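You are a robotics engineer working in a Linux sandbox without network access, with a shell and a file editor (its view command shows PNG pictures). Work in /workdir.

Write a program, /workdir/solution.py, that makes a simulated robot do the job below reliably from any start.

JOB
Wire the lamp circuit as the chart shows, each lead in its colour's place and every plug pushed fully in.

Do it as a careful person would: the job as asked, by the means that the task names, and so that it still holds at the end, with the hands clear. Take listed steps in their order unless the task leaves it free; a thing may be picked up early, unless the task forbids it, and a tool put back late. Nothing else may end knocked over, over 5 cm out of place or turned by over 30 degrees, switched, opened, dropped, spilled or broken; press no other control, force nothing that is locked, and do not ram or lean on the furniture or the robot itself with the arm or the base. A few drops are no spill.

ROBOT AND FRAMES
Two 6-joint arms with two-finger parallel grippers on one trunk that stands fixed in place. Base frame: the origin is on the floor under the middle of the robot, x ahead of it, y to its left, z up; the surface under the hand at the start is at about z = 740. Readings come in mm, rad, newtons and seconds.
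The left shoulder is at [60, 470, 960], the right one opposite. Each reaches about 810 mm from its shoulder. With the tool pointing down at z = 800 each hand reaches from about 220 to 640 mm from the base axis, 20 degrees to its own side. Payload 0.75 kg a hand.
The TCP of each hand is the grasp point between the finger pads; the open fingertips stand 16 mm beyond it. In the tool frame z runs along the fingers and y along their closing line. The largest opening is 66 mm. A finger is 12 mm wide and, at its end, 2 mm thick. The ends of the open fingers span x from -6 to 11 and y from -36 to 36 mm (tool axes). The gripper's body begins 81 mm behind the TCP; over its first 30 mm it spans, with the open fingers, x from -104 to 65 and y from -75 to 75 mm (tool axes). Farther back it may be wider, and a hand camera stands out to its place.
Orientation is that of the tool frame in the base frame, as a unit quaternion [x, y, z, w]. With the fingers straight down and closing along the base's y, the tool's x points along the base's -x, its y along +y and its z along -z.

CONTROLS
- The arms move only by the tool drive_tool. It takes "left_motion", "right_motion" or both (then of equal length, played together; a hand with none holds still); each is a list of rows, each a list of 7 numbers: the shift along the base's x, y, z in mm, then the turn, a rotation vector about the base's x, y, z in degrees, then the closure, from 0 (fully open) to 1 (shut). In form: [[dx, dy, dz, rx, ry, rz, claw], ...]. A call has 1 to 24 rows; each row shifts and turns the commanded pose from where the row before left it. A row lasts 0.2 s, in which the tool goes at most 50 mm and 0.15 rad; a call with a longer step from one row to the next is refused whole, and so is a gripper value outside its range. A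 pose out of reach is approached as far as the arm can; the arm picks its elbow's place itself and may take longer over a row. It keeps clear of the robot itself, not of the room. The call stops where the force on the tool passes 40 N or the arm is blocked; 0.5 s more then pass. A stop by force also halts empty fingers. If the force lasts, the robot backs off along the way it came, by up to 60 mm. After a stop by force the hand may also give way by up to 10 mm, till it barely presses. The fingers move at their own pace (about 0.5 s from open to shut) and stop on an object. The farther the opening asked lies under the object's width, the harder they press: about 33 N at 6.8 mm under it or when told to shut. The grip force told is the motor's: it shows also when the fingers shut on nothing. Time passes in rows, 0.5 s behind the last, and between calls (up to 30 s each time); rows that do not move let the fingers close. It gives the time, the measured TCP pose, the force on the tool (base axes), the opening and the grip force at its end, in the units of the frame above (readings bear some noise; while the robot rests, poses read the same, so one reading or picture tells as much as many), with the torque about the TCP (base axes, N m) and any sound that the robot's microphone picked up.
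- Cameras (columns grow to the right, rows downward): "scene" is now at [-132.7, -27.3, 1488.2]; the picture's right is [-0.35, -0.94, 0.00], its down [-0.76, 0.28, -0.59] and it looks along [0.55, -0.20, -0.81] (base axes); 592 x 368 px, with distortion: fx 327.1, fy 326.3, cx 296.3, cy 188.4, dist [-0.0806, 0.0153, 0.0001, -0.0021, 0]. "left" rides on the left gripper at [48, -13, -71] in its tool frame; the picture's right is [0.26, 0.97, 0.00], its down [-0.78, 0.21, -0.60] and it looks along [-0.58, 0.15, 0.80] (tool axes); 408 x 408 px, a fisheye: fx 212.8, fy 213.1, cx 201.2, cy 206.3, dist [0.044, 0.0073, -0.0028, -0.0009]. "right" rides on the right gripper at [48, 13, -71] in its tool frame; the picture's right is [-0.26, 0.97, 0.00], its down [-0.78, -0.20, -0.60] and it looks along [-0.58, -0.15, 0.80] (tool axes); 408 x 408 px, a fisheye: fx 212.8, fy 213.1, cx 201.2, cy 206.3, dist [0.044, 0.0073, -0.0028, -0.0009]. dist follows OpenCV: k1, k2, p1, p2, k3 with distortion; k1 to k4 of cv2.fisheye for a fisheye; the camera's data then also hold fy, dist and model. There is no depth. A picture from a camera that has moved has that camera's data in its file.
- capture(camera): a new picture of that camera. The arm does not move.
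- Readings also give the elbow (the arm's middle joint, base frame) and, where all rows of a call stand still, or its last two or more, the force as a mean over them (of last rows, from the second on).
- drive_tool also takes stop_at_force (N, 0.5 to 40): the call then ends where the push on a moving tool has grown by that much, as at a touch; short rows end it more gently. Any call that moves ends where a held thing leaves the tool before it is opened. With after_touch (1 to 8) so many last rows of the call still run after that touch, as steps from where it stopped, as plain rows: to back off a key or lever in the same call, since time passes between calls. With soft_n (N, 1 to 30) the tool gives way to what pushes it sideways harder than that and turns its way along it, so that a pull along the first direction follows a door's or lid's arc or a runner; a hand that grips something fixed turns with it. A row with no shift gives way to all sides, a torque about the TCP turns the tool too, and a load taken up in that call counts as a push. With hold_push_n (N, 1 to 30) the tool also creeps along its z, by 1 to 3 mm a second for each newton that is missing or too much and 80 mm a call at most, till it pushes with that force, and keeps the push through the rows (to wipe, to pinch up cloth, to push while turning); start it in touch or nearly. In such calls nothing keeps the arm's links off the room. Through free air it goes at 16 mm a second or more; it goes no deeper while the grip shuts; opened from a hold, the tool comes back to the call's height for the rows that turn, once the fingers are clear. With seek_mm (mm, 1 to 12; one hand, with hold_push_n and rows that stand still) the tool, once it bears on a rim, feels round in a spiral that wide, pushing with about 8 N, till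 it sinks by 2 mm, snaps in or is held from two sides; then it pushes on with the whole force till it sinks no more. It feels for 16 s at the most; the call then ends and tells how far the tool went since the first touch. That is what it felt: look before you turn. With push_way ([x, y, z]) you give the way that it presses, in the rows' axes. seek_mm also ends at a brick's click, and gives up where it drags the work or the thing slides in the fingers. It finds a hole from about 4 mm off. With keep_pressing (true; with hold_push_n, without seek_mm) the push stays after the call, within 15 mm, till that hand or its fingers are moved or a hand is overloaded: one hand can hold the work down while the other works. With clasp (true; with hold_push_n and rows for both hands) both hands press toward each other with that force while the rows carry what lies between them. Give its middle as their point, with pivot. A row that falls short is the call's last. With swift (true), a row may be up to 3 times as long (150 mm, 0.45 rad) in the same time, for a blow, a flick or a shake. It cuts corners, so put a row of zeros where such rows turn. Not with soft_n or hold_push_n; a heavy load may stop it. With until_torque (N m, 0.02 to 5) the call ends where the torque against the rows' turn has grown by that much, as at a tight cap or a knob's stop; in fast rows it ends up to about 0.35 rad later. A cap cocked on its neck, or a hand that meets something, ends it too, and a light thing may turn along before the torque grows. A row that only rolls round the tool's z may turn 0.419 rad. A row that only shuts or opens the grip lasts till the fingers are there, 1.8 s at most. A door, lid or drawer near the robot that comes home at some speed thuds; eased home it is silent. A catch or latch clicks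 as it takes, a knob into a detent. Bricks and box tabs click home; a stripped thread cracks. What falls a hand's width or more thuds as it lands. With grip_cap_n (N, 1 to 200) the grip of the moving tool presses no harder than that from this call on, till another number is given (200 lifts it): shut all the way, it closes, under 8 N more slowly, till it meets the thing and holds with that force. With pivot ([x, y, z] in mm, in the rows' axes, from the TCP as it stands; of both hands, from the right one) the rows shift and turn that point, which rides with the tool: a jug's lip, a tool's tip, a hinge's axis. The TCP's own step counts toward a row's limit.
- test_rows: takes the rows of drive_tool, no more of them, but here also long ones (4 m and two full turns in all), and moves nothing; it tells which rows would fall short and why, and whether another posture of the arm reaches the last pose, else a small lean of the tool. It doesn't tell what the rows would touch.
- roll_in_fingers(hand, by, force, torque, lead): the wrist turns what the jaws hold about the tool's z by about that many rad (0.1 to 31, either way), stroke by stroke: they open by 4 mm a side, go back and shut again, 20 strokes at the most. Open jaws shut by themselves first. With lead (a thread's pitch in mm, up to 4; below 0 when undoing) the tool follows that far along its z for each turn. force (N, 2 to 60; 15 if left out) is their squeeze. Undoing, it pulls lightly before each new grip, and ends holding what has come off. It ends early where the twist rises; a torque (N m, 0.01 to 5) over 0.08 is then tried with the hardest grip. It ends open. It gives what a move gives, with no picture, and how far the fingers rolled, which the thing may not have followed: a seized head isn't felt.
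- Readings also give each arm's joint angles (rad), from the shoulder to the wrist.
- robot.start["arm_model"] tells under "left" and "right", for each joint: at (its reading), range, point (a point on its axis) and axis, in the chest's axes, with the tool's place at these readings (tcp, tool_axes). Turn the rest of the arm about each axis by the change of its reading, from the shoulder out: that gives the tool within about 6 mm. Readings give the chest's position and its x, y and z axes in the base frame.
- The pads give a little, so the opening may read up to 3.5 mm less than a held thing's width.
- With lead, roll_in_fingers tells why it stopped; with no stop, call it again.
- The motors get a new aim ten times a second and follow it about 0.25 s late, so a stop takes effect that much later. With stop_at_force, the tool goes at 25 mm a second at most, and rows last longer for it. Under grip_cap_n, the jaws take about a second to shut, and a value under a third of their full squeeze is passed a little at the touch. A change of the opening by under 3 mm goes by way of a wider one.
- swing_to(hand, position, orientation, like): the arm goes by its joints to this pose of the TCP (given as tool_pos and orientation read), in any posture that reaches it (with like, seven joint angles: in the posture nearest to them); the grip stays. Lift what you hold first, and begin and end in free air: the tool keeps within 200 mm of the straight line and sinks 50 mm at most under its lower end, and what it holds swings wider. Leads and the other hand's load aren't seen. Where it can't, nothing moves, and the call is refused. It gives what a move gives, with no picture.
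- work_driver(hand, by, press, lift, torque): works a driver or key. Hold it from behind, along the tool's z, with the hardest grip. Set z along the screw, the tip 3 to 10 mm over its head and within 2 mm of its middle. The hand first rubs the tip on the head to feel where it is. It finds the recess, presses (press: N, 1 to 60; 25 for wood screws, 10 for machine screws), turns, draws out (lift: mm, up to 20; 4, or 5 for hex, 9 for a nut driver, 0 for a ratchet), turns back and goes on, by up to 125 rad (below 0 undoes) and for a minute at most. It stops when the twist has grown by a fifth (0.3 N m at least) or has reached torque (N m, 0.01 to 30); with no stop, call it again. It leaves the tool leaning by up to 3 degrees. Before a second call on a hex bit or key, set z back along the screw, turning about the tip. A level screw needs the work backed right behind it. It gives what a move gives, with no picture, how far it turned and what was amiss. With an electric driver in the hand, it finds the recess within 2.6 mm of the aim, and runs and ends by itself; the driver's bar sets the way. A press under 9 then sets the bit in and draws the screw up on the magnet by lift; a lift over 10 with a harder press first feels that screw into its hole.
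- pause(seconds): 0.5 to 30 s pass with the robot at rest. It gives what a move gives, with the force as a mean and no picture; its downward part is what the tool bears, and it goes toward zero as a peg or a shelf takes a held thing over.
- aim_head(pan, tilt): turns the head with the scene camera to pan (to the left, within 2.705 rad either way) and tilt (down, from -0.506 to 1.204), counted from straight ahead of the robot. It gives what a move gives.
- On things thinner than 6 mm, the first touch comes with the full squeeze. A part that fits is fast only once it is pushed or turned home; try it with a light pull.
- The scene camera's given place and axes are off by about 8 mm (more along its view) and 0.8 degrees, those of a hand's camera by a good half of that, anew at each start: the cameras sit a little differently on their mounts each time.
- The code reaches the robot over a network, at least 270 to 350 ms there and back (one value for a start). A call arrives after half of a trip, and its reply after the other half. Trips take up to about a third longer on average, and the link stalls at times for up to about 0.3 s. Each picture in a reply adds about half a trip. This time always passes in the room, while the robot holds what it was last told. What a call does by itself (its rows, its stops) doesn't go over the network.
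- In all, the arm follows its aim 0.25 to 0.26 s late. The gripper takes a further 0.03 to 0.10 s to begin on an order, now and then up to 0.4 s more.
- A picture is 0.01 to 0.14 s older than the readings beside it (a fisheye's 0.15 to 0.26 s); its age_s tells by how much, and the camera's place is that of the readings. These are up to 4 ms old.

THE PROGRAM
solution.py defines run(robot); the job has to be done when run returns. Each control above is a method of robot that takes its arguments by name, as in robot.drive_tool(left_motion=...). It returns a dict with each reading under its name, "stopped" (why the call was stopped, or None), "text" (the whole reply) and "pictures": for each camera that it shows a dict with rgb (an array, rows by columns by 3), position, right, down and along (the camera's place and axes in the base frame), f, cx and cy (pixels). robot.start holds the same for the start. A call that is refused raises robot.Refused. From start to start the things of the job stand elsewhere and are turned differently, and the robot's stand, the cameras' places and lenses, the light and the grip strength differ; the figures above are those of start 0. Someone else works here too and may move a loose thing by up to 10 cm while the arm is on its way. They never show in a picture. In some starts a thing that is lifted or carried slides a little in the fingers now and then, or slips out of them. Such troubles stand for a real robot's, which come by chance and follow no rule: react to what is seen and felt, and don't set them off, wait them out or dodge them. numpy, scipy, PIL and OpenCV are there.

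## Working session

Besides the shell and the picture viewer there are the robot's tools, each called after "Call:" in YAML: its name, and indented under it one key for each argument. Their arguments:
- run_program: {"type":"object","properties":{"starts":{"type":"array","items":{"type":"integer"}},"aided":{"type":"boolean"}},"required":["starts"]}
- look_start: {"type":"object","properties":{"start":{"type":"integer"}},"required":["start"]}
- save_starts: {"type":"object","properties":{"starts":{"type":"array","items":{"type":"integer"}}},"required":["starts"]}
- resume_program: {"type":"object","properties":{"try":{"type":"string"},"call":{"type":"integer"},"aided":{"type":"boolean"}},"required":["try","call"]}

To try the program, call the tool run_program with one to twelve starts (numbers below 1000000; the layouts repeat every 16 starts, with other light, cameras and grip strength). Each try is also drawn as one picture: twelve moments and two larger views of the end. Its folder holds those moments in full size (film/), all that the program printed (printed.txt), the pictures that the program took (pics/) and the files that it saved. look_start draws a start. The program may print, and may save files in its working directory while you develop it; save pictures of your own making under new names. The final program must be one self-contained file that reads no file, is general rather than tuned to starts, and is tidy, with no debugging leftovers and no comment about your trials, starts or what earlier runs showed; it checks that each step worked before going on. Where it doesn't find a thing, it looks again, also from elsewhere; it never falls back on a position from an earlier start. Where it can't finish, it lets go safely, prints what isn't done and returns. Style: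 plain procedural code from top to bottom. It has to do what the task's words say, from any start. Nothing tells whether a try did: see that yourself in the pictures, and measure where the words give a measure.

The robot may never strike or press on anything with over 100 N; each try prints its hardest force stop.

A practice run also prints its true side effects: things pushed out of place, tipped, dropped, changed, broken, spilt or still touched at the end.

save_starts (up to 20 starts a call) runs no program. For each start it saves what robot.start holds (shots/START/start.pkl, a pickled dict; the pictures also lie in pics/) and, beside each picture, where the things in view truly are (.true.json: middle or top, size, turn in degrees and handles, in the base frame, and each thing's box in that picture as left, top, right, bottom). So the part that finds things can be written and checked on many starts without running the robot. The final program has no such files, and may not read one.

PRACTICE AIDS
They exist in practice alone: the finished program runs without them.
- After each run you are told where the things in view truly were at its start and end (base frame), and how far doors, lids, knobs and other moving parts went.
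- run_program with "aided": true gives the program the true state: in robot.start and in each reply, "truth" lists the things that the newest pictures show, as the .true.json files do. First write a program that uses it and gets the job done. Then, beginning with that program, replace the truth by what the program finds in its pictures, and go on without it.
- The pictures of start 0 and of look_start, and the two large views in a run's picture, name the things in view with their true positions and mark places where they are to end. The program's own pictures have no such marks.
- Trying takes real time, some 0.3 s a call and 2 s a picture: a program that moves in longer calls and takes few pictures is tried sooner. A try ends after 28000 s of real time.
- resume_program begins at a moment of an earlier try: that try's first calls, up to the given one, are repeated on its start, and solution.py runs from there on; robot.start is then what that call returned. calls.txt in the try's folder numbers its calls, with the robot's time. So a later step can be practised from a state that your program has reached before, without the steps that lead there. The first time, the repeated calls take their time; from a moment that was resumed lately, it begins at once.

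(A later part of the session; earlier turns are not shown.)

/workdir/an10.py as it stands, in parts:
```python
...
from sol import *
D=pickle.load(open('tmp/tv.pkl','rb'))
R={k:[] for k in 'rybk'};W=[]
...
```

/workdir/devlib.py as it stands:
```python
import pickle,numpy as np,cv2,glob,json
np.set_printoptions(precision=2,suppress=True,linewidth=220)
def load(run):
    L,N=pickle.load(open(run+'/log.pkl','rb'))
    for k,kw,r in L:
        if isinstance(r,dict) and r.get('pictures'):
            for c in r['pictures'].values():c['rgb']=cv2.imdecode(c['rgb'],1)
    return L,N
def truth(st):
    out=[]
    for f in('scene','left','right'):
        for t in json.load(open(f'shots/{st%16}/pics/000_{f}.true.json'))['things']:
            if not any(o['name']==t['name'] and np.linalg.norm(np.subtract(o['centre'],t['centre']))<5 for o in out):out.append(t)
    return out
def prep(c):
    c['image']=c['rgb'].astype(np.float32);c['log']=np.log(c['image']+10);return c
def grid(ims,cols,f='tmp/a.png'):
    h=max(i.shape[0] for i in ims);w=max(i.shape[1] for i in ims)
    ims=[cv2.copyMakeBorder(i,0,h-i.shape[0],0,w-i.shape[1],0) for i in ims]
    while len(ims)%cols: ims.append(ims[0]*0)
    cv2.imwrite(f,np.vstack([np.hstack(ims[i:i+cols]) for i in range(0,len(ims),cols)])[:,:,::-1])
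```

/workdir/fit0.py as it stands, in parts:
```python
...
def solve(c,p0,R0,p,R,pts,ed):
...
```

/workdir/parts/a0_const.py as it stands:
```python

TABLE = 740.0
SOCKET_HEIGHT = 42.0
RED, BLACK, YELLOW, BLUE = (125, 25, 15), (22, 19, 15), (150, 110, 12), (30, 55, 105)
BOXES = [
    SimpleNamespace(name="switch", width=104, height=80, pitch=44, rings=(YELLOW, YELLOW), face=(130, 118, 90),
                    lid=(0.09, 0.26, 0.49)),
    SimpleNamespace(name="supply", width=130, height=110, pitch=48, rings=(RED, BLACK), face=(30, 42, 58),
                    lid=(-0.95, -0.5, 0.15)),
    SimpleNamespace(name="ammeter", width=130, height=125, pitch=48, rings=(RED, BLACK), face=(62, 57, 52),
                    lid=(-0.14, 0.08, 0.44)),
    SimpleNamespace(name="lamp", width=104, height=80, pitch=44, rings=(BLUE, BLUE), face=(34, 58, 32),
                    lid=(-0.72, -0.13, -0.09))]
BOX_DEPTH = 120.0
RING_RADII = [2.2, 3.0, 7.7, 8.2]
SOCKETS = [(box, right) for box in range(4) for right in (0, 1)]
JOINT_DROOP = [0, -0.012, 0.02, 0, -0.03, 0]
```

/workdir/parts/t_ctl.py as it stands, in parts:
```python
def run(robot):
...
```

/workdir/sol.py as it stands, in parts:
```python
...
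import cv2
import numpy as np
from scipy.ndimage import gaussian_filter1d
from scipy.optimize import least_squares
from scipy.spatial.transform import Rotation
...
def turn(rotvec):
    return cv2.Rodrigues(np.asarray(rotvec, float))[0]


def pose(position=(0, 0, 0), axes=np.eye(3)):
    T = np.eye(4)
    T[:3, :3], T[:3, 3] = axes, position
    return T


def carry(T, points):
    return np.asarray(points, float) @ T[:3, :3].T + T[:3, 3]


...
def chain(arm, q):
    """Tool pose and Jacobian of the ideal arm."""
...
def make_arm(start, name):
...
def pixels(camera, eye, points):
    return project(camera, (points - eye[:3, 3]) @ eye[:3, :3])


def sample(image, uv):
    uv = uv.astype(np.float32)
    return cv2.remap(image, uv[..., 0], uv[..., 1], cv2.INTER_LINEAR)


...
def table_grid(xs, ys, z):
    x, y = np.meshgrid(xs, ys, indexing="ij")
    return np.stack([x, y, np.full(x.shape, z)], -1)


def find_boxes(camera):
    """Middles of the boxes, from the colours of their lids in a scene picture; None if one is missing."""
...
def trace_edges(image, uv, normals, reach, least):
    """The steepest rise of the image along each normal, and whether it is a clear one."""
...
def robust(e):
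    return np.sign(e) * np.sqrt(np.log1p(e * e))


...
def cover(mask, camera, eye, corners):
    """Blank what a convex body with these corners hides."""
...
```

```bash
cd /workdir; cat >> parts/a0_const.py <<'E'
LEADS = {"red": [(0, 1), (1, 0)], "blue": [(2, 1), (3, 0)], "yellow": [(0, 0), (2, 0)], "black": [(1, 1), (3, 1)]}
AGAINST_WOOD = {"red": (-0.25, 0.7, 0.5), "blue": (0.8, 0.25, -0.36), "yellow": (-0.06, -0.08, 1.0),
                "black": (0.4, 0.3, 0.15), "pin": (1.0, 0.0, -1.25)}
# Pin, body, relief and cable as sections: place behind the tip, half width, radius of the corners.
PLUG = [[(0, 0.9, 0.9), (4, 2, 2), (15, 2, 2)], [(15, 5, 1.5), (16, 6, 2), (43, 6, 2), (44, 5, 1.5)],
        [(44, 4.8, 4.8), (59, 3, 3)], [(59, 2, 2), (66, 2, 2)]]
E
cat > parts/d_plug.py <<'E'


def ramp(value, low, high):
    return np.clip((value - low) / (high - low), 0, 1)


def likeness(tint, colour):
    """0 to 1 for how much pixels, given as log ratios to the wood, look like a lead of this colour."""
    warm, yellow, light = tint[..., 0] - tint[..., 1], tint[..., 1] - tint[..., 2], tint.mean(-1)
    if colour == "red":
        return ramp(warm, 0.25, 0.55)
    if colour == "yellow":
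        return ramp(yellow, 0.2, 0.5) * ramp(warm, 0.45, 0.25)
    if colour == "blue":
        return ramp(warm + yellow, -0.6, -1.0)
    return ramp(light, -0.45, -0.8) * ramp(warm, 0.35, 0.15) * ramp(warm + yellow, -1.05, -0.8) * ramp(yellow, 0.45, 0.25)


def solid(sections):
    """Corners of a bar with rounded square sections, in the plug's frame: at its tip, x along the pin."""
    angles = np.radians(np.add.outer([0, 90, 180, 270], [1, 30, 60, 89]).ravel())
    ways = np.c_[np.cos(angles), np.sin(angles)]
    return np.vstack([np.c_[np.full(16, -back), np.sign(ways) * (half - radius) + ways * radius]
                      for back, half, radius in sections])


def plug_outline(camera, eye, mask, plug):
    """Visible points of a plug's outline, their pixels and outward normals, and the part that each is on."""
    hulls, rows = [], []
    for part, sections in enumerate(PLUG):
        corners = solid(sections)
        uv = pixels(camera, eye, carry(plug, corners))
        order = cv2.convexHull(uv.astype(np.float32), returnPoints=False)[:, 0]
        hulls.append(uv[order].astype(np.float32))
        loop = np.c_[corners, uv][np.r_[order, order[0]]]
        length = np.r_[0, np.linalg.norm(np.diff(loop[:, 3:], axis=0), axis=1).cumsum()]
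        at = np.arange(0, length[-1], 1.0 if part == 0 else 1.5)
        points = np.transpose([np.interp(at, length, column) for column in loop.T[:3]])
        uv = pixels(camera, eye, carry(plug, points))
        normals = (np.roll(uv, -1, 0) - np.roll(uv, 1, 0))[:, ::-1] * [1, -1]
        rows.append(np.c_[points, uv, normals / np.linalg.norm(normals, axis=1)[:, None], np.full(len(at), part)])
    rows = np.vstack(rows[:3])
    beyond = rows[:, 3:5] + 2 * rows[:, 5:7]
    free = [all(cv2.pointPolygonTest(hull, tuple(b), True) < -1 for hull in hulls) for b in beyond]
    rows = rows[np.array(free) & (sample(mask, rows[None, :, 3:5])[0] > 0.99)]
    return rows[:, :3], rows[:, 3:5], rows[:, 5:7], rows[:, 7].astype(int)


def fit_plug(camera, eye, mask, colour, guess, spread, reaches=(5, 3, 2, 2)):
    """Pose of a plug near the guess, from its outline against the wood, and the share of the outline that fits."""
    def place(v):
        return guess @ pose([-30, 0, 0]) @ pose(v[:3] * spread[:3], turn(v[3:] * spread[3:])) @ pose([30, 0, 0])

    images = [camera["image"] @ np.float32(AGAINST_WOOD[name]) for name in ("pin", colour)]
    v = np.zeros(6)
    for reach in reaches:
        points, uv, normals, parts = plug_outline(camera, eye, mask, place(v))
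        if len(points) < 20:
            return guess, 0.0
        (pin, pin_clear), (edge, clear) = [trace_edges(image, uv, normals, reach, 3) for image in images]
        edge, clear = np.where(parts[:, None] == 0, pin, edge), np.where(parts == 0, pin_clear & (reach < 4), clear)

        def misfit(v):
            return ((pixels(camera, eye, carry(place(v), points)) - edge) * normals).sum(1)[clear]

        v = least_squares(lambda v: np.r_[robust(misfit(v) / (0.25 * reach)) * 0.7, v], v, diff_step=1e-3, max_nfev=8).x
    return place(v), (np.abs(misfit(v)) < 0.9).sum() / len(points)


def lying(x, y, heading):
    """Pose of a plug whose body's middle lies there on the table."""
    return pose([x, y, TABLE + 6], turn([0, 0, heading])) @ pose([30, 0, 0])


def find_plugs(camera, eye, mask, colour):
    """Poses of the plugs of one colour that lie on the table in a hand's picture."""
    cell = 1.5
    grid = table_grid(np.arange(-120, 200, cell) + eye[0, 3], np.arange(-190, 190, cell) + eye[1, 3], TABLE + 7)
    uv = pixels(camera, eye, grid)
    colours, seen = sample(camera["log"], uv), sample(mask, uv) > 0.5
    wooden = seen & (colours[..., 0] - colours[..., 2] > 0.3)
    if wooden.sum() < 500:
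        return []
    like = np.float32(likeness(colours - np.median(colours[wooden], 0), colour) * seen)
    x, y = np.meshgrid(*[np.arange(-22, 23) * cell] * 2, indexing="ij")
    headings, scores = np.radians(np.arange(-180, 180, 10)), []
    for heading in headings:
        a, b = x * np.cos(heading) + y * np.sin(heading), np.abs(y * np.cos(heading) - x * np.sin(heading))
        zones = [(1.0, (np.abs(a) < 14) & (b < 5.5)), (0.3, (np.abs(a + 24) < 7) & (b < 2.5)),
                 (-1.0, (np.abs(a) < 20) & (np.abs(b - 14) < 3)), (-0.4, (np.abs(a - 26) < 6) & (b < 7)),
                 (-0.3, (np.abs(a + 27) < 5) & (np.abs(b - 8) < 2.5))]
        scores.append(cv2.filter2D(like, -1, sum(np.float32(gain * zone / zone.sum()) for gain, zone in zones)))
    best, turns, plugs = np.max(scores, 0), np.argmax(scores, 0), []
    for _ in range(4):
        i, j = np.unravel_index(best.argmax(), best.shape)
        if best[i, j] < 0.7:
            break
        cv2.circle(best, (int(j), int(i)), 12, 0, -1)
        plug, share = fit_plug(camera, eye, mask, colour, lying(*grid[i, j, :2], headings[turns[i, j]]), LYING_SPREAD)
        if share > 0.55:
            plugs.append(plug)
    return plugs
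E
echo 'LYING_SPREAD = np.array([4, 3, 1.5, 0.02, 0.03, 0.15])' >> parts/a0_const.py
cat > an11.py <<'E'
from devlib import *
import sol,time
from sol import *
D=pickle.load(open('tmp/tv.pkl','rb'));ims=[];fp=sol.fit_plug;F=[]
def spy(*a,**k):
    r=fp(*a,**k);cur.append(r);return r
sol.fit_plug=spy
tt=time.time();SH=[];rej=[]
for st,h,i,c,eye,m,bx,n in D:
    c=prep(c);m=m.astype(np.float32);T=[t for t in truth(st) if 'plug' in t['name']];out=[]
    for b,box in enumerate(BOXES):
        x,y,yaw=bx[3*b:3*b+3];cover(m,c,eye,carry(pose([x,y,740],turn([0,0,yaw])),[[a*65,s*(box.width/2+5),z] for a in(-1,1) for s in(-1,1) for z in(0,box.height)]))
    for col in LEADS:
        cur=[];find_plugs(c,eye,m,col)
        for p,sh in cur:
            mid=carry(p,[-29.5,0,0]);t=min((t for t in T if col in t['name']),key=lambda t:np.linalg.norm(mid-t['centre']))
            e=mid-t['centre'];dh=(np.degrees(np.arctan2(p[1,0],p[0,0]))-t['yaw']-90+180)%360-180
            good=np.linalg.norm(e)<45 and abs(dh)<15
            SH.append((good,sh,list(LEADS).index(col)))
            if good and sh>.55:F.append((st,h,i,col,p))
            pts,uv,nr,pa=plug_outline(c,eye,m,p);u=pixels(c,eye,mid)
            M=np.float32([[4,0,100-4*u[0]],[0,4,100-4*u[1]]]);im=cv2.warpAffine(c['rgb'],M,(200,200),flags=cv2.INTER_CUBIC)
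            for q in uv:cv2.circle(im,tuple((q*4+M[:,2]).round().astype(int)),0,(255,255,255),-1)
            im=im[::-1,::-1].copy();cv2.putText(im,'%d %s %.2f %d'%(st,col,sh,dh),(2,12),0,.45,(0,255,0) if good else(255,0,0),1)
            (ims if good and sh>.55 else rej).append(im)
print(time.time()-tt,len(ims),len(rej));SH=np.array(SH,float)
for k in range(4):print(k,[np.percentile(SH[(SH[:,0]==g)&(SH[:,2]==k),1],[0,10,50,90,100]) for g in(1,0) if ((SH[:,0]==g)&(SH[:,2]==k)).any()])
grid(ims[::len(ims)//16][:16]+rej[::max(1,len(rej)//16)][:16],8);pickle.dump(F,open('tmp/F.pkl','wb'))
E
cat parts/a_core.py parts/a0_const.py parts/b_see.py parts/c_ring.py parts/d_plug.py > sol.py; python3 an11.py
```

```text
426.0735890865326 236 425
0 [array([0.33, 0.58, 0.84, 0.93, 0.99]), array([0.13, 0.25, 0.4 , 0.56, 0.67])]
1 [array([0.29, 0.64, 0.9 , 0.96, 0.99]), array([0.05, 0.29, 0.41, 0.58, 0.8 ])]
2 [array([0.25, 0.4 , 0.65, 0.82, 0.86]), array([0.15, 0.23, 0.35, 0.5 , 0.62])]
3 [array([0.29, 0.5 , 0.81, 0.95, 0.99]), array([0.  , 0.  , 0.31, 0.5 , 0.62])]
```

View /workdir/tmp/a.png

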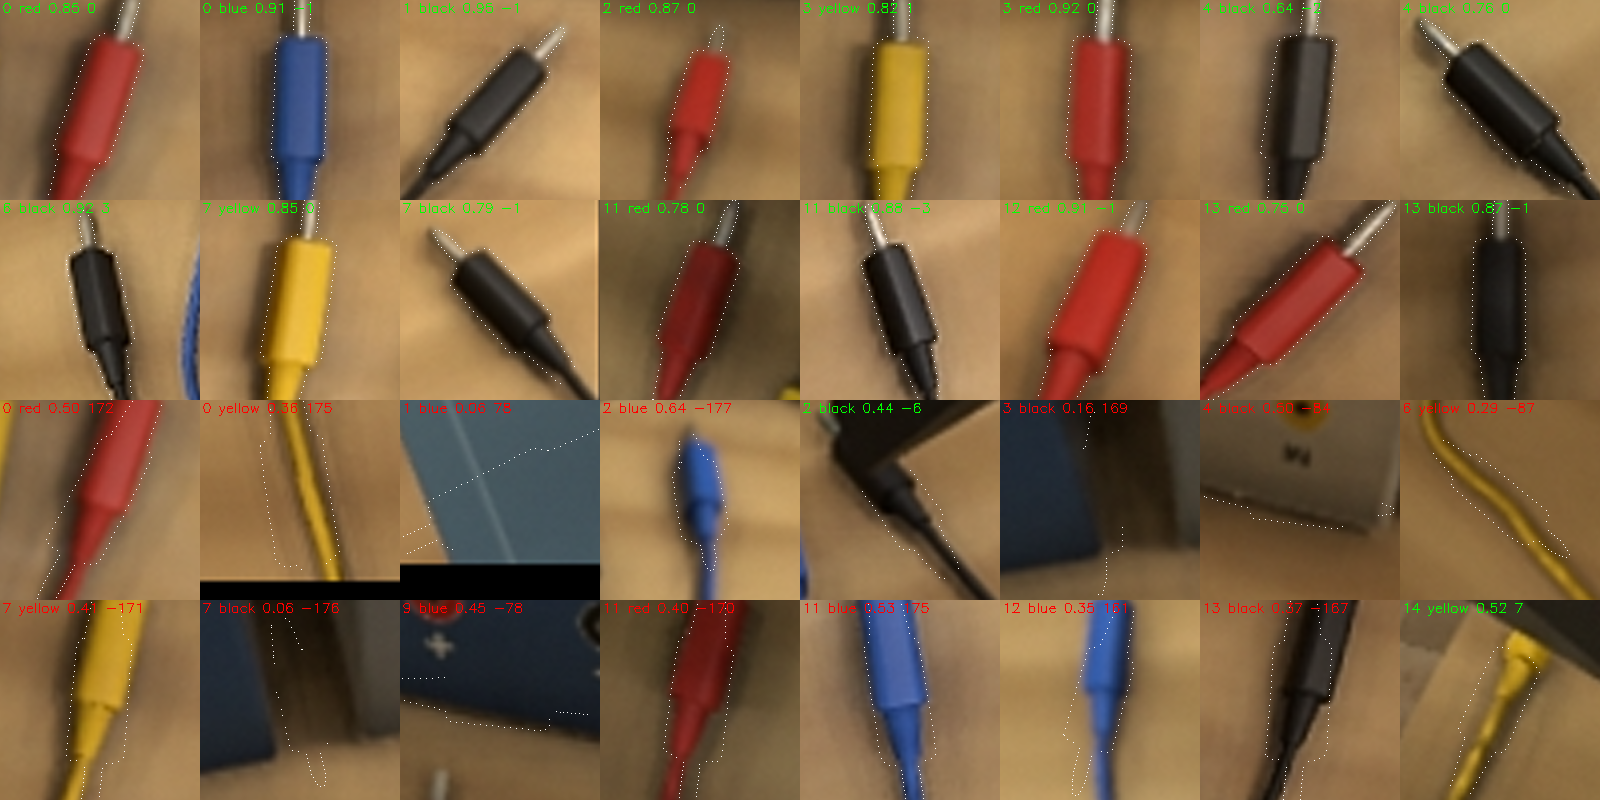

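```bash
cd /workdir; python3 - <<'E'
s=open('parts/d_plug.py').read()
a=s.index('        def misfit(v):');b=s.index('def lying')
s=s[:a]+'''        slopes = np.transpose([((pixels(camera, eye, carry(place(v + 0.01 * e), points)) - uv) * normals).sum(1) / 0.01
                               for e in np.eye(6)])[clear]
        wanted, change = ((edge - uv) * normals).sum(1)[clear], np.zeros(6)
        for scale in np.geomspace(reach, 0.25 * reach, 6):
            weights = 0.5 / (scale ** 2 + (wanted - slopes @ change) ** 2)
            change = np.linalg.solve(slopes.T * weights @ slopes + np.eye(6), slopes.T * weights @ wanted - v)
        v = v + change
    return place(v), (np.abs(wanted - slopes @ change) < 0.9).sum() / len(points)


'''+s[b:]
s=s.replace("cv2.circle(best, (int(j), int(i)), 12, 0, -1)","""cv2.ellipse(best, (int(j), int(i)), (28, 9), 90 - np.degrees(headings[turns[i, j]]), 0, 360, 0, -1)""")
s=s.replace("        if best[i, j] < 0.7:\n            break\n","        score = best[i, j]\n        if score < 0.7:\n            break\n")
open('parts/d_plug.py','w').write(s)
s=open('an11.py').read()
s=s.replace("cur.append(r)","cur.append(r+(sys._getframe(1).f_locals['score'],))").replace("import sol,time","import sol,time,sys").replace("for p,sh in cur","for p,sh,sc in cur").replace("index(col)))","index(col),sc))")
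s=s.replace("for k in range(4):print(k,[np.percentile(SH[(SH[:,0]==g)&(SH[:,2]==k),1]","for k in range(4):\n  for z in(1,3):print(k,z,[np.percentile(SH[(SH[:,0]==g)&(SH[:,2]==k),z]").replace("'%d %s %.2f %d'%(st,col,sh,dh)","'%d %.2f %.2f %d'%(st,sc,sh,dh)")
s=s.replace("(ims if good and sh>.55 else rej).append(im)","(ims if good and sh>.55 else rej).append(im) if good or sh>.45 else 0").replace("ims[::len(ims)//16][:16]+rej[::max(1,len(rej)//16)][:16]","rej[::max(1,len(rej)//24)][:24]")
open('an11.py','w').write(s)
E
cat parts/a_core.py parts/a0_const.py parts/b_see.py parts/c_ring.py parts/d_plug.py > sol.py; export OMP_NUM_THREADS=1 OPENBLAS_NUM_THREADS=1; python3 an11.py
```

```text
366.45435190200806 233 52
0 1 [array([0.29, 0.64, 0.85, 0.95, 0.99]), array([0.24, 0.26, 0.3 , 0.56, 0.57])]
0 3 [array([0.77, 1.07, 1.27, 1.3 , 1.3 ]), array([0.7 , 0.71, 0.74, 0.99, 1.09])]
1 1 [array([0.24, 0.68, 0.91, 0.96, 0.99]), array([0.04, 0.1 , 0.39, 0.63, 0.84])]
1 3 [array([0.73, 1.09, 1.27, 1.3 , 1.3 ]), array([0.7 , 0.73, 0.82, 1.13, 1.19])]
2 1 [array([0.33, 0.45, 0.67, 0.83, 0.86]), array([0.14, 0.19, 0.3 , 0.42, 0.56])]
2 3 [array([0.85, 1.08, 1.29, 1.3 , 1.3 ]), array([0.7 , 0.72, 0.79, 0.91, 1.29])]
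3 1 [array([0.29, 0.56, 0.84, 0.96, 0.99]), array([0.  , 0.  , 0.28, 0.5 , 0.61])]
3 3 [array([0.77, 0.94, 1.14, 1.28, 1.29]), array([0.7 , 0.73, 0.88, 1.22, 1.27])]
```

View /workdir/tmp/a.png

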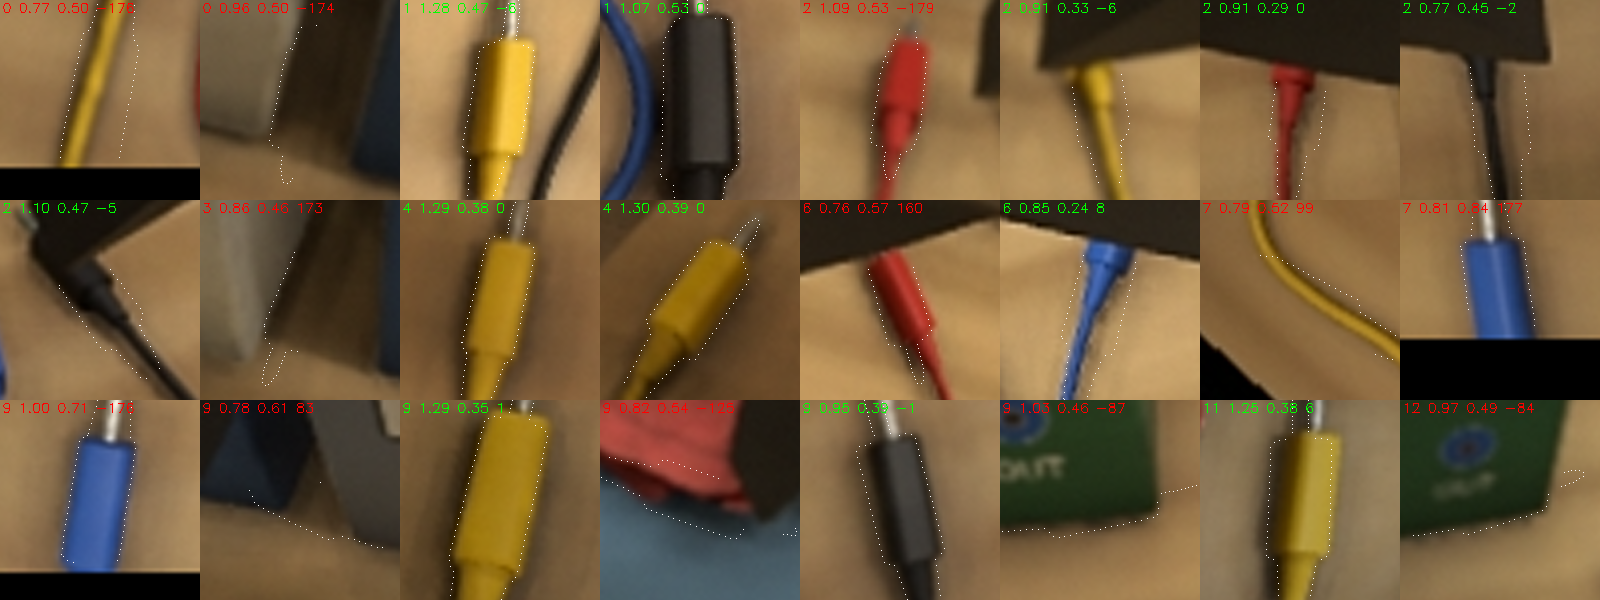

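```bash
cd /workdir; cat > t1.py <<'E'
from devlib import *
from sol import *
import cProfile,pstats
D=pickle.load(open('tmp/tv.pkl','rb'))
st,h,i,c,eye,m,bx,n=D[1];c=prep(c);m=m.astype(np.float32)
print(cv2.getNumThreads())
cProfile.run("for col in LEADS: find_plugs(c,eye,m,col)",'tmp/p');pstats.Stats('tmp/p').sort_stats('tottime').print_stats(8)
E
python3 t1.py | tail -18; uptime
```

```text
Mon Dec 21 17:27:00 2026    tmp/p

         170203 function calls in 6.715 seconds

   Ordered by: internal time
   List reduced from 190 to 8 due to restriction <8>

   ncalls  tottime  percall  cumtime  percall filename:lineno(function)
      144    5.390    0.037    5.390    0.037 {filter2D}
     1664    0.247    0.000    0.247    0.000 {method 'reduce' of 'numpy.ufunc' objects}
      115    0.237    0.002    0.237    0.002 {method 'argmax' of 'numpy.ndarray' objects}
    24730    0.059    0.000    0.097    0.000 /workdir/sol.py:497(<genexpr>)
      676    0.055    0.000    0.147    0.000 /workdir/sol.py:174(project)
        4    0.049    0.012    6.710    1.678 /workdir/sol.py:531(find_plugs)
       48    0.045    0.001    0.415    0.009 /workdir/sol.py:480(plug_outline)


 17:27:00 up 42 min,  0 users,  load average: 0.87, 0.93, 0.68
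```

```bash
cd /workdir; python3 - <<'E'
s=open('parts/d_plug.py').read()
a=s.index('def find_plugs')
s=s[:a]+'''def plug_kernels(headings, cell):
    """For each heading, weights that favour a plug's body and relief on bare table."""
    x, y = np.meshgrid(*[np.arange(-22, 23) * cell] * 2, indexing="ij")
    kernels = []
    for heading in headings:
        a, b = x * np.cos(heading) + y * np.sin(heading), np.abs(y * np.cos(heading) - x * np.sin(heading))
        zones = [(1.0, (np.abs(a) < 14) & (b < 5.5)), (0.3, (np.abs(a + 24) < 7) & (b < 2.5)),
                 (-1.0, (np.abs(a) < 20) & (np.abs(b - 14) < 3)), (-0.4, (np.abs(a - 26) < 6) & (b < 7)),
                 (-0.3, (np.abs(a + 27) < 5) & (np.abs(b - 8) < 2.5))]
        kernels.append(sum(gain * zone / zone.sum() for gain, zone in zones).ravel())
    return np.float32(kernels)


def find_plugs(camera, eye, mask, colour):
    """Poses of the plugs of one colour that lie on the table, wholly in a hand's picture."""
    cell, headings = 1.5, np.radians(np.arange(-180, 180, 10))
    grid = table_grid(np.arange(-130, 210, cell) + eye[0, 3], np.arange(-190, 190, cell) + eye[1, 3], TABLE + 7)
    uv = pixels(camera, eye, grid)
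    colours, seen = sample(camera["log"], uv), sample(mask, uv) > 0.5
    wooden = seen & (colours[..., 0] - colours[..., 2] > 0.3)
    if wooden.sum() < 500:
        return []
    like = np.float32(likeness(colours - np.median(colours[wooden], 0), colour) * seen)
    spots = cv2.blur(like, (5, 5)) - cv2.blur(like, (25, 25)) > 0.45
    scores = sliding_window_view(np.pad(like, 22), (45, 45))[spots].reshape(-1, 45 * 45) @ plug_kernels(headings, cell).T
    places, plugs = grid[spots], []
    while len(scores) and scores.max() > 0.85:
        spot, heading = np.unravel_index(scores.argmax(), scores.shape)
        guess = lying(*places[spot, :2], headings[heading])
        scores[np.all(np.abs(carry(np.linalg.inv(guess), places) + [35, 0, 0]) < [40, 11, 10], axis=1)] = 0
        plug, share = fit_plug(camera, eye, mask, colour, guess, LYING_SPREAD)
        axis = pixels(camera, eye, carry(plug, np.linspace([-5, 0, 0], [-55, 0, 0], 8)))
        if share > 0.55 and sample(mask, axis[None]).min() > 0.5:
            plugs.append(plug)
    return plugs
'''
s=s.replace('''    images = [camera["image"] @ np.float32(AGAINST_WOOD[name]) for name in ("pin", colour)]
''','''    shares = camera["image"] / (camera["image"].sum(2, keepdims=True) + 30) * 300
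    body = camera["image"].mean(2) if colour == "black" else shares @ np.float32(AGAINST_WOOD[colour])
    images = [shares @ np.float32(AGAINST_WOOD["pin"]), body]
''').replace("trace_edges(image, uv, normals, reach, 3)","trace_edges(image, uv, normals, reach, 2.5)")
open('parts/d_plug.py','w').write(s)
s=open('parts/a0_const.py').read()
a=s.index('AGAINST_WOOD');b=s.index('# Pin')
s=s[:a]+'AGAINST_WOOD = {"red": (-0.7, 0.7, 0), "blue": (0.5, 0, -0.5), "yellow": (0, 0, 1.5), "pin": (1, 0, -1)}\n'+s[b:]
open('parts/a0_const.py','w').write(s)
s=open('parts/a_core.py').read().replace("import numpy as np\n","import numpy as np\nfrom numpy.lib.stride_tricks import sliding_window_view\n");open('parts/a_core.py','w').write(s)
s=open('an11.py').read()
s=s.replace("r+(sys._getframe(1).f_locals['score'],)","r+(0,)").replace("cur=[];find_plugs(c,eye,m,col)","cur=[];acc=find_plugs(c,eye,m,col)").replace("for z in(1,3)","for z in(1,)")
s=s.replace("            mid=carry","            if sh>.55 and not any(p is a for a in acc):continue\n            mid=carry")
open('an11.py','w').write(s)
E
cat parts/a_core.py parts/a0_const.py parts/b_see.py parts/c_ring.py parts/d_plug.py > sol.py; python3 an11.py
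```

```text
20.79886245727539 213 28
0 1 [array([0.27, 0.59, 0.85, 0.96, 0.98]), array([0.3 , 0.3 , 0.32, 0.34, 0.35])]
1 1 [array([0.3 , 0.54, 0.74, 0.96, 0.98]), array([0.21, 0.28, 0.34, 0.47, 0.54])]
2 1 [array([0.26, 0.5 , 0.78, 0.89, 0.98]), array([0.15, 0.22, 0.3 , 0.38, 0.43])]
3 1 [array([0.32, 0.64, 0.88, 0.96, 0.99]), array([0.  , 0.  , 0.26, 0.49, 0.54])]
```

View /workdir/tmp/a.png

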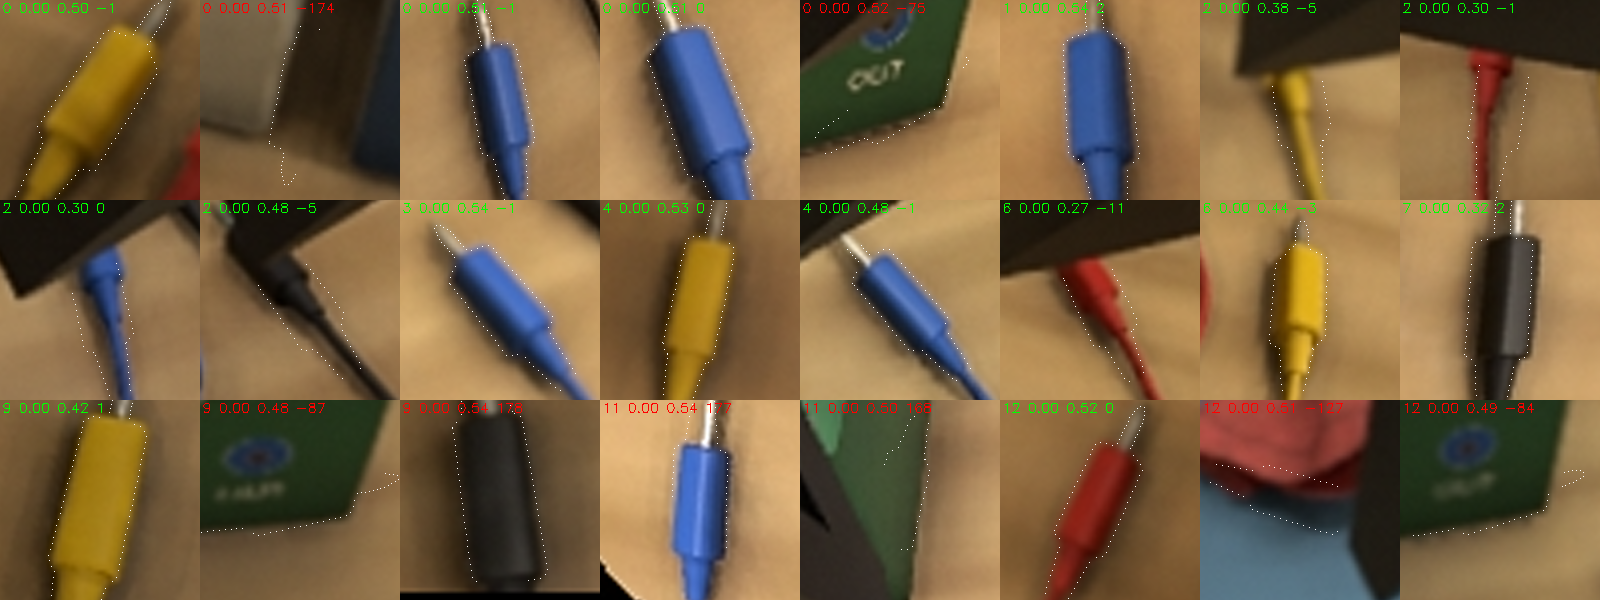

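```bash
cd /workdir; python3 - <<'E'
s=open('parts/d_plug.py').read()
a=s.index('def find_plugs')
s=s[:a]+'''def spot_plugs(camera, eye, mask, colour, xs, ys):
    """Rough poses of what look like plugs of one colour on this part of the table, the likeliest first."""
    cell, headings = 1.5, np.radians(np.arange(-180, 180, 10))
    grid = table_grid(np.arange(*xs, cell), np.arange(*ys, cell), TABLE + 7)
    uv = pixels(camera, eye, grid)
    colours, seen = sample(camera["log"], uv), sample(mask, uv) > 0.5
    wooden = seen & (colours[..., 0] - colours[..., 2] > 0.3)
    if wooden.sum() < 500:
        return []
    like = np.float32(likeness(colours - np.median(colours[wooden], 0), colour) * seen)
    spots = cv2.blur(like, (5, 5)) - cv2.blur(like, (25, 25)) > 0.35
    scores = sliding_window_view(np.pad(like, 22), (45, 45))[spots].reshape(-1, 45 * 45) @ plug_kernels(headings, cell).T
    places, plugs = grid[spots], []
    while len(scores) and scores.max() > 0.5:
        spot, heading = np.unravel_index(scores.argmax(), scores.shape)
        plugs.append((lying(*places[spot, :2], headings[heading]), scores.max()))
        scores[np.all(np.abs(carry(np.linalg.inv(plugs[-1][0]), places) + [35, 0, 0]) < [40, 11, 10], axis=1)] = 0
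    return plugs


def find_plugs(camera, eye, mask, colour):
    """Poses of the plugs of one colour that lie on the table, wholly in a hand's picture."""
    plugs = []
    for guess, score in spot_plugs(camera, eye, mask, colour, eye[0, 3] + [-130, 210], eye[1, 3] + [-190, 190]):
        if score > 0.85:
            plug, share = fit_plug(camera, eye, mask, colour, guess, LYING_SPREAD)
            axis = pixels(camera, eye, carry(plug, np.linspace([-5, 0, 0], [-55, 0, 0], 8)))
            if share > 0.5 and sample(mask, axis[None]).min() > 0.5:
                plugs.append(plug)
    return plugs
'''
open('parts/d_plug.py','w').write(s)
E
cat parts/a_core.py parts/a0_const.py parts/b_see.py parts/c_ring.py parts/d_plug.py > sol.py
cat > an12.py <<'E'
from devlib import *
from sol import *
ims=[]
for st in (0,1,2,3,4,6,7,9,11,12,13,14):
    L,N=load(f'runs/012_start{st}');T=truth(st)
    c=prep([r['pictures']['scene'] for k,kw,r in L if k=='capture' and kw['camera']=='scene'][0])
    mids=find_boxes(c);eye=pose(c["position"], np.transpose([c["right"], c["down"], c["along"]]))
    tb=np.array([[t['centre'][:2] for t in T if t['name']==n][0] for n in('switch box','battery supply','ammeter','lamp box')]);off=(tb-mids).mean(0)
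    m=np.ones(c['image'].shape[:2],np.float32)
    for (x,y),box in zip(mids,BOXES):cover(m,c,eye,carry(pose([x,y,740]),[[a*72,s*(box.width/2+12),z] for a in(-1,1) for s in(-1,1) for z in(0,box.height)]))
    eye[:2,3]+=off;out=[]
    for col in LEADS:
        o=[]
        for p,sc in spot_plugs(c,eye,m,col,(240,tb[:,0].mean()),(tb[3,1]-220,tb[0,1]+150))[:4]:
            mid=carry(p,[-29.5,0,0]);t=min((t for t in T if col in t['name'] and 'plug' in t['name']),key=lambda t:np.linalg.norm(mid-t['centre']))
            o.append('%.2f/%d/%d'%(sc,np.linalg.norm(mid-t['centre']),(np.degrees(np.arctan2(p[1,0],p[0,0]))-t['yaw']-90+180)%360-180))
        out.append(col[:3]+' '+' '.join(o))
    print(st,' | '.join(out));ims.append(c['rgb'])
grid([ims[i] for i in(1,7,9,11)],2)
a=make_arm(L[0][2],'left');print(a.limits.tolist())
for e in np.arange(0,3.1,.3):
    T=chain(a,np.array([.8,.4,e,0,.8,1]))[0];print(round(e,1),round(np.linalg.norm(carry(T,[0,0,-200])-a.points[1])),end=' | ')
E
python3 an12.py
```

```text
0 red 1.27/3/-1 1.25/0/-1 | blu 1.21/4/-3 1.19/1/-3 | yel 1.24/2/-1 1.23/1/-1 | bla 1.28/2/2 1.19/0/2 0.62/396/2 0.60/393/-88
1 red 1.20/5/-3 1.19/4/-3 | blu 1.09/2/0 1.04/4/0 | yel 1.19/4/5 1.15/6/5 | bla 1.24/3/-1 1.11/5/-1 0.71/386/-61 0.53/385/29
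2 red 1.19/5/4 1.13/7/4 | blu 1.10/11/-3 1.05/8/-3 | yel 1.20/5/4 1.16/5/4 | bla 1.19/7/-1 1.16/9/-1 1.11/251/-91 0.92/202/-91
3 red 1.20/3/0 1.15/3/0 | blu 1.16/5/1 1.08/3/1 | yel 1.17/4/-7 1.16/6/3 | bla 1.21/6/-4 1.17/3/-4 0.59/409/-4
4 red 1.23/3/-4 1.20/3/-4 | blu 1.16/1/-5 1.15/0/-5 | yel 1.23/6/6 1.23/2/-4 0.58/55/176 | bla 1.23/3/-4 1.22/1/-4 0.56/394/-4 0.51/366/176Traceback (most recent call last):
  File "/workdir/an12.py", line 8, in <module>
    tb=np.array([[t['centre'][:2] for t in T if t['name']==n][0] for n in('switch box','battery supply','ammeter','lamp box')]);off=(tb-mids).mean(0)
                 ~~~~~~~~~~~~~~~~~~~~~~~~~~~~~~~~~~~~~~~~~~~~^^^
IndexError: list index out of range
```

View /workdir/tmp/a.png

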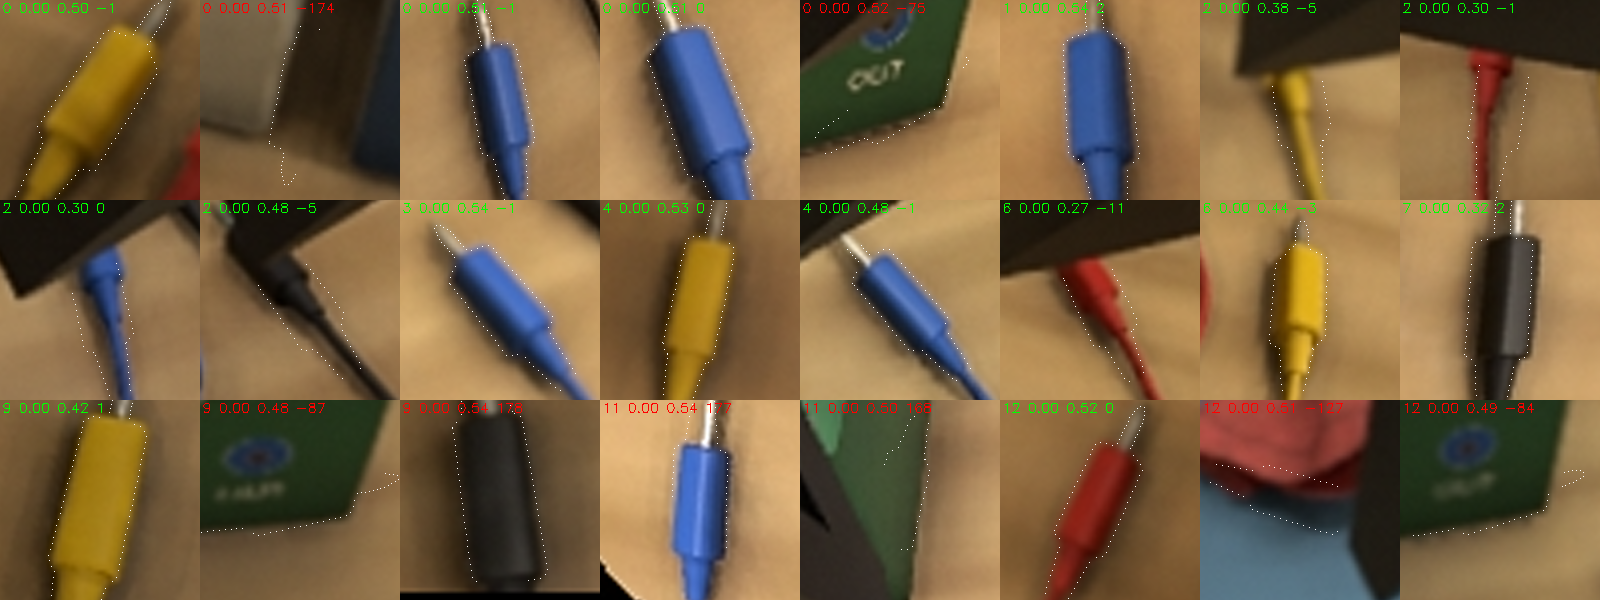

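```bash
cd /workdir; python3 - <<'E'
s=open('an12.py').read()
s=s.replace("[[t['centre'][:2] for t in T if t['name']==n][0] for","[([t['centre'][:2] for t in T if t['name']==n]+[[np.nan]*2])[0] for").replace("off=(tb-mids).mean(0)","off=np.nanmean(tb-mids,0);tb=mids+off").replace("(0,1,2,3,4,6,7,9,11,12,13,14)","(2,6,7,9,11,12,13,14)").replace("for i in(1,7,9,11)","for i in(0,1,3,7)")
open('an12.py','w').write(s)
E
python3 an12.py
```

```text
2 red 1.19/5/4 1.14/7/4 | blu 1.10/9/-3 1.05/7/-3 | yel 1.21/6/4 1.17/5/4 | bla 1.18/7/-1 1.15/8/-1 1.11/248/-91 0.92/202/-91
6 red 1.24/2/1 1.23/3/1 | blu 1.12/6/7 1.11/6/-3 | yel 1.20/2/1 1.19/2/1 | bla 1.28/8/-1 1.26/3/-1 0.70/260/-101 0.62/235/79
7 red 1.27/2/2 1.27/3/2 | blu 1.24/4/-2 1.22/6/-2 | yel 1.24/1/2 1.22/2/2 0.51/150/82 | bla 1.20/4/1 1.20/4/1
9 red 1.25/1/3 1.20/1/3 | blu 1.20/1/-4 1.19/1/-4 | yel 1.21/1/-3 1.21/3/8 | bla 1.17/2/4 1.08/3/4 0.67/363/-86 0.65/373/4
11 red 1.17/4/-3 1.13/4/-3 0.59/536/177 | blu 1.09/7/4 1.05/4/4 0.55/326/-86 | yel 1.19/5/5 1.15/3/5 | bla 1.02/8/7 0.96/5/7 0.64/383/-83 0.60/387/7
12 red 1.25/4/-3 1.25/6/-3 | blu 1.15/7/-4 1.13/3/-1 | yel 1.19/3/-2 1.12/6/8 | bla 1.15/5/2 1.13/8/0 0.67/380/-98 0.51/385/-98
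13 red 1.23/3/7 1.22/1/-3 | blu 1.20/1/-1 1.17/2/-1 | yel 1.23/2/-1 1.19/3/9 0.53/58/179 | bla 1.25/1/0 1.24/1/0 0.70/366/10 0.53/364/-100
14 red 1.21/4/-5 1.15/8/-6 | blu 1.18/9/-5 1.15/4/-5 | yel 1.17/4/1 1.15/8/1 | bla 1.25/7/2 1.16/3/2 0.62/377/22
[[-3.05433, 3.05433], [-1.81514, 1.22173], [0.03491, 3.10669], [-3.05433, 3.05433], [-1.8326, 2.19911], [-3.05433, 3.05433]]
0.0 603 | 0.3 605 | 0.6 593 | 0.9 569 | 1.2 531 | 1.5 482 | 1.8 421 | 2.1 351 | 2.4 274 | 2.7 190 | 3.0 102 | 
```

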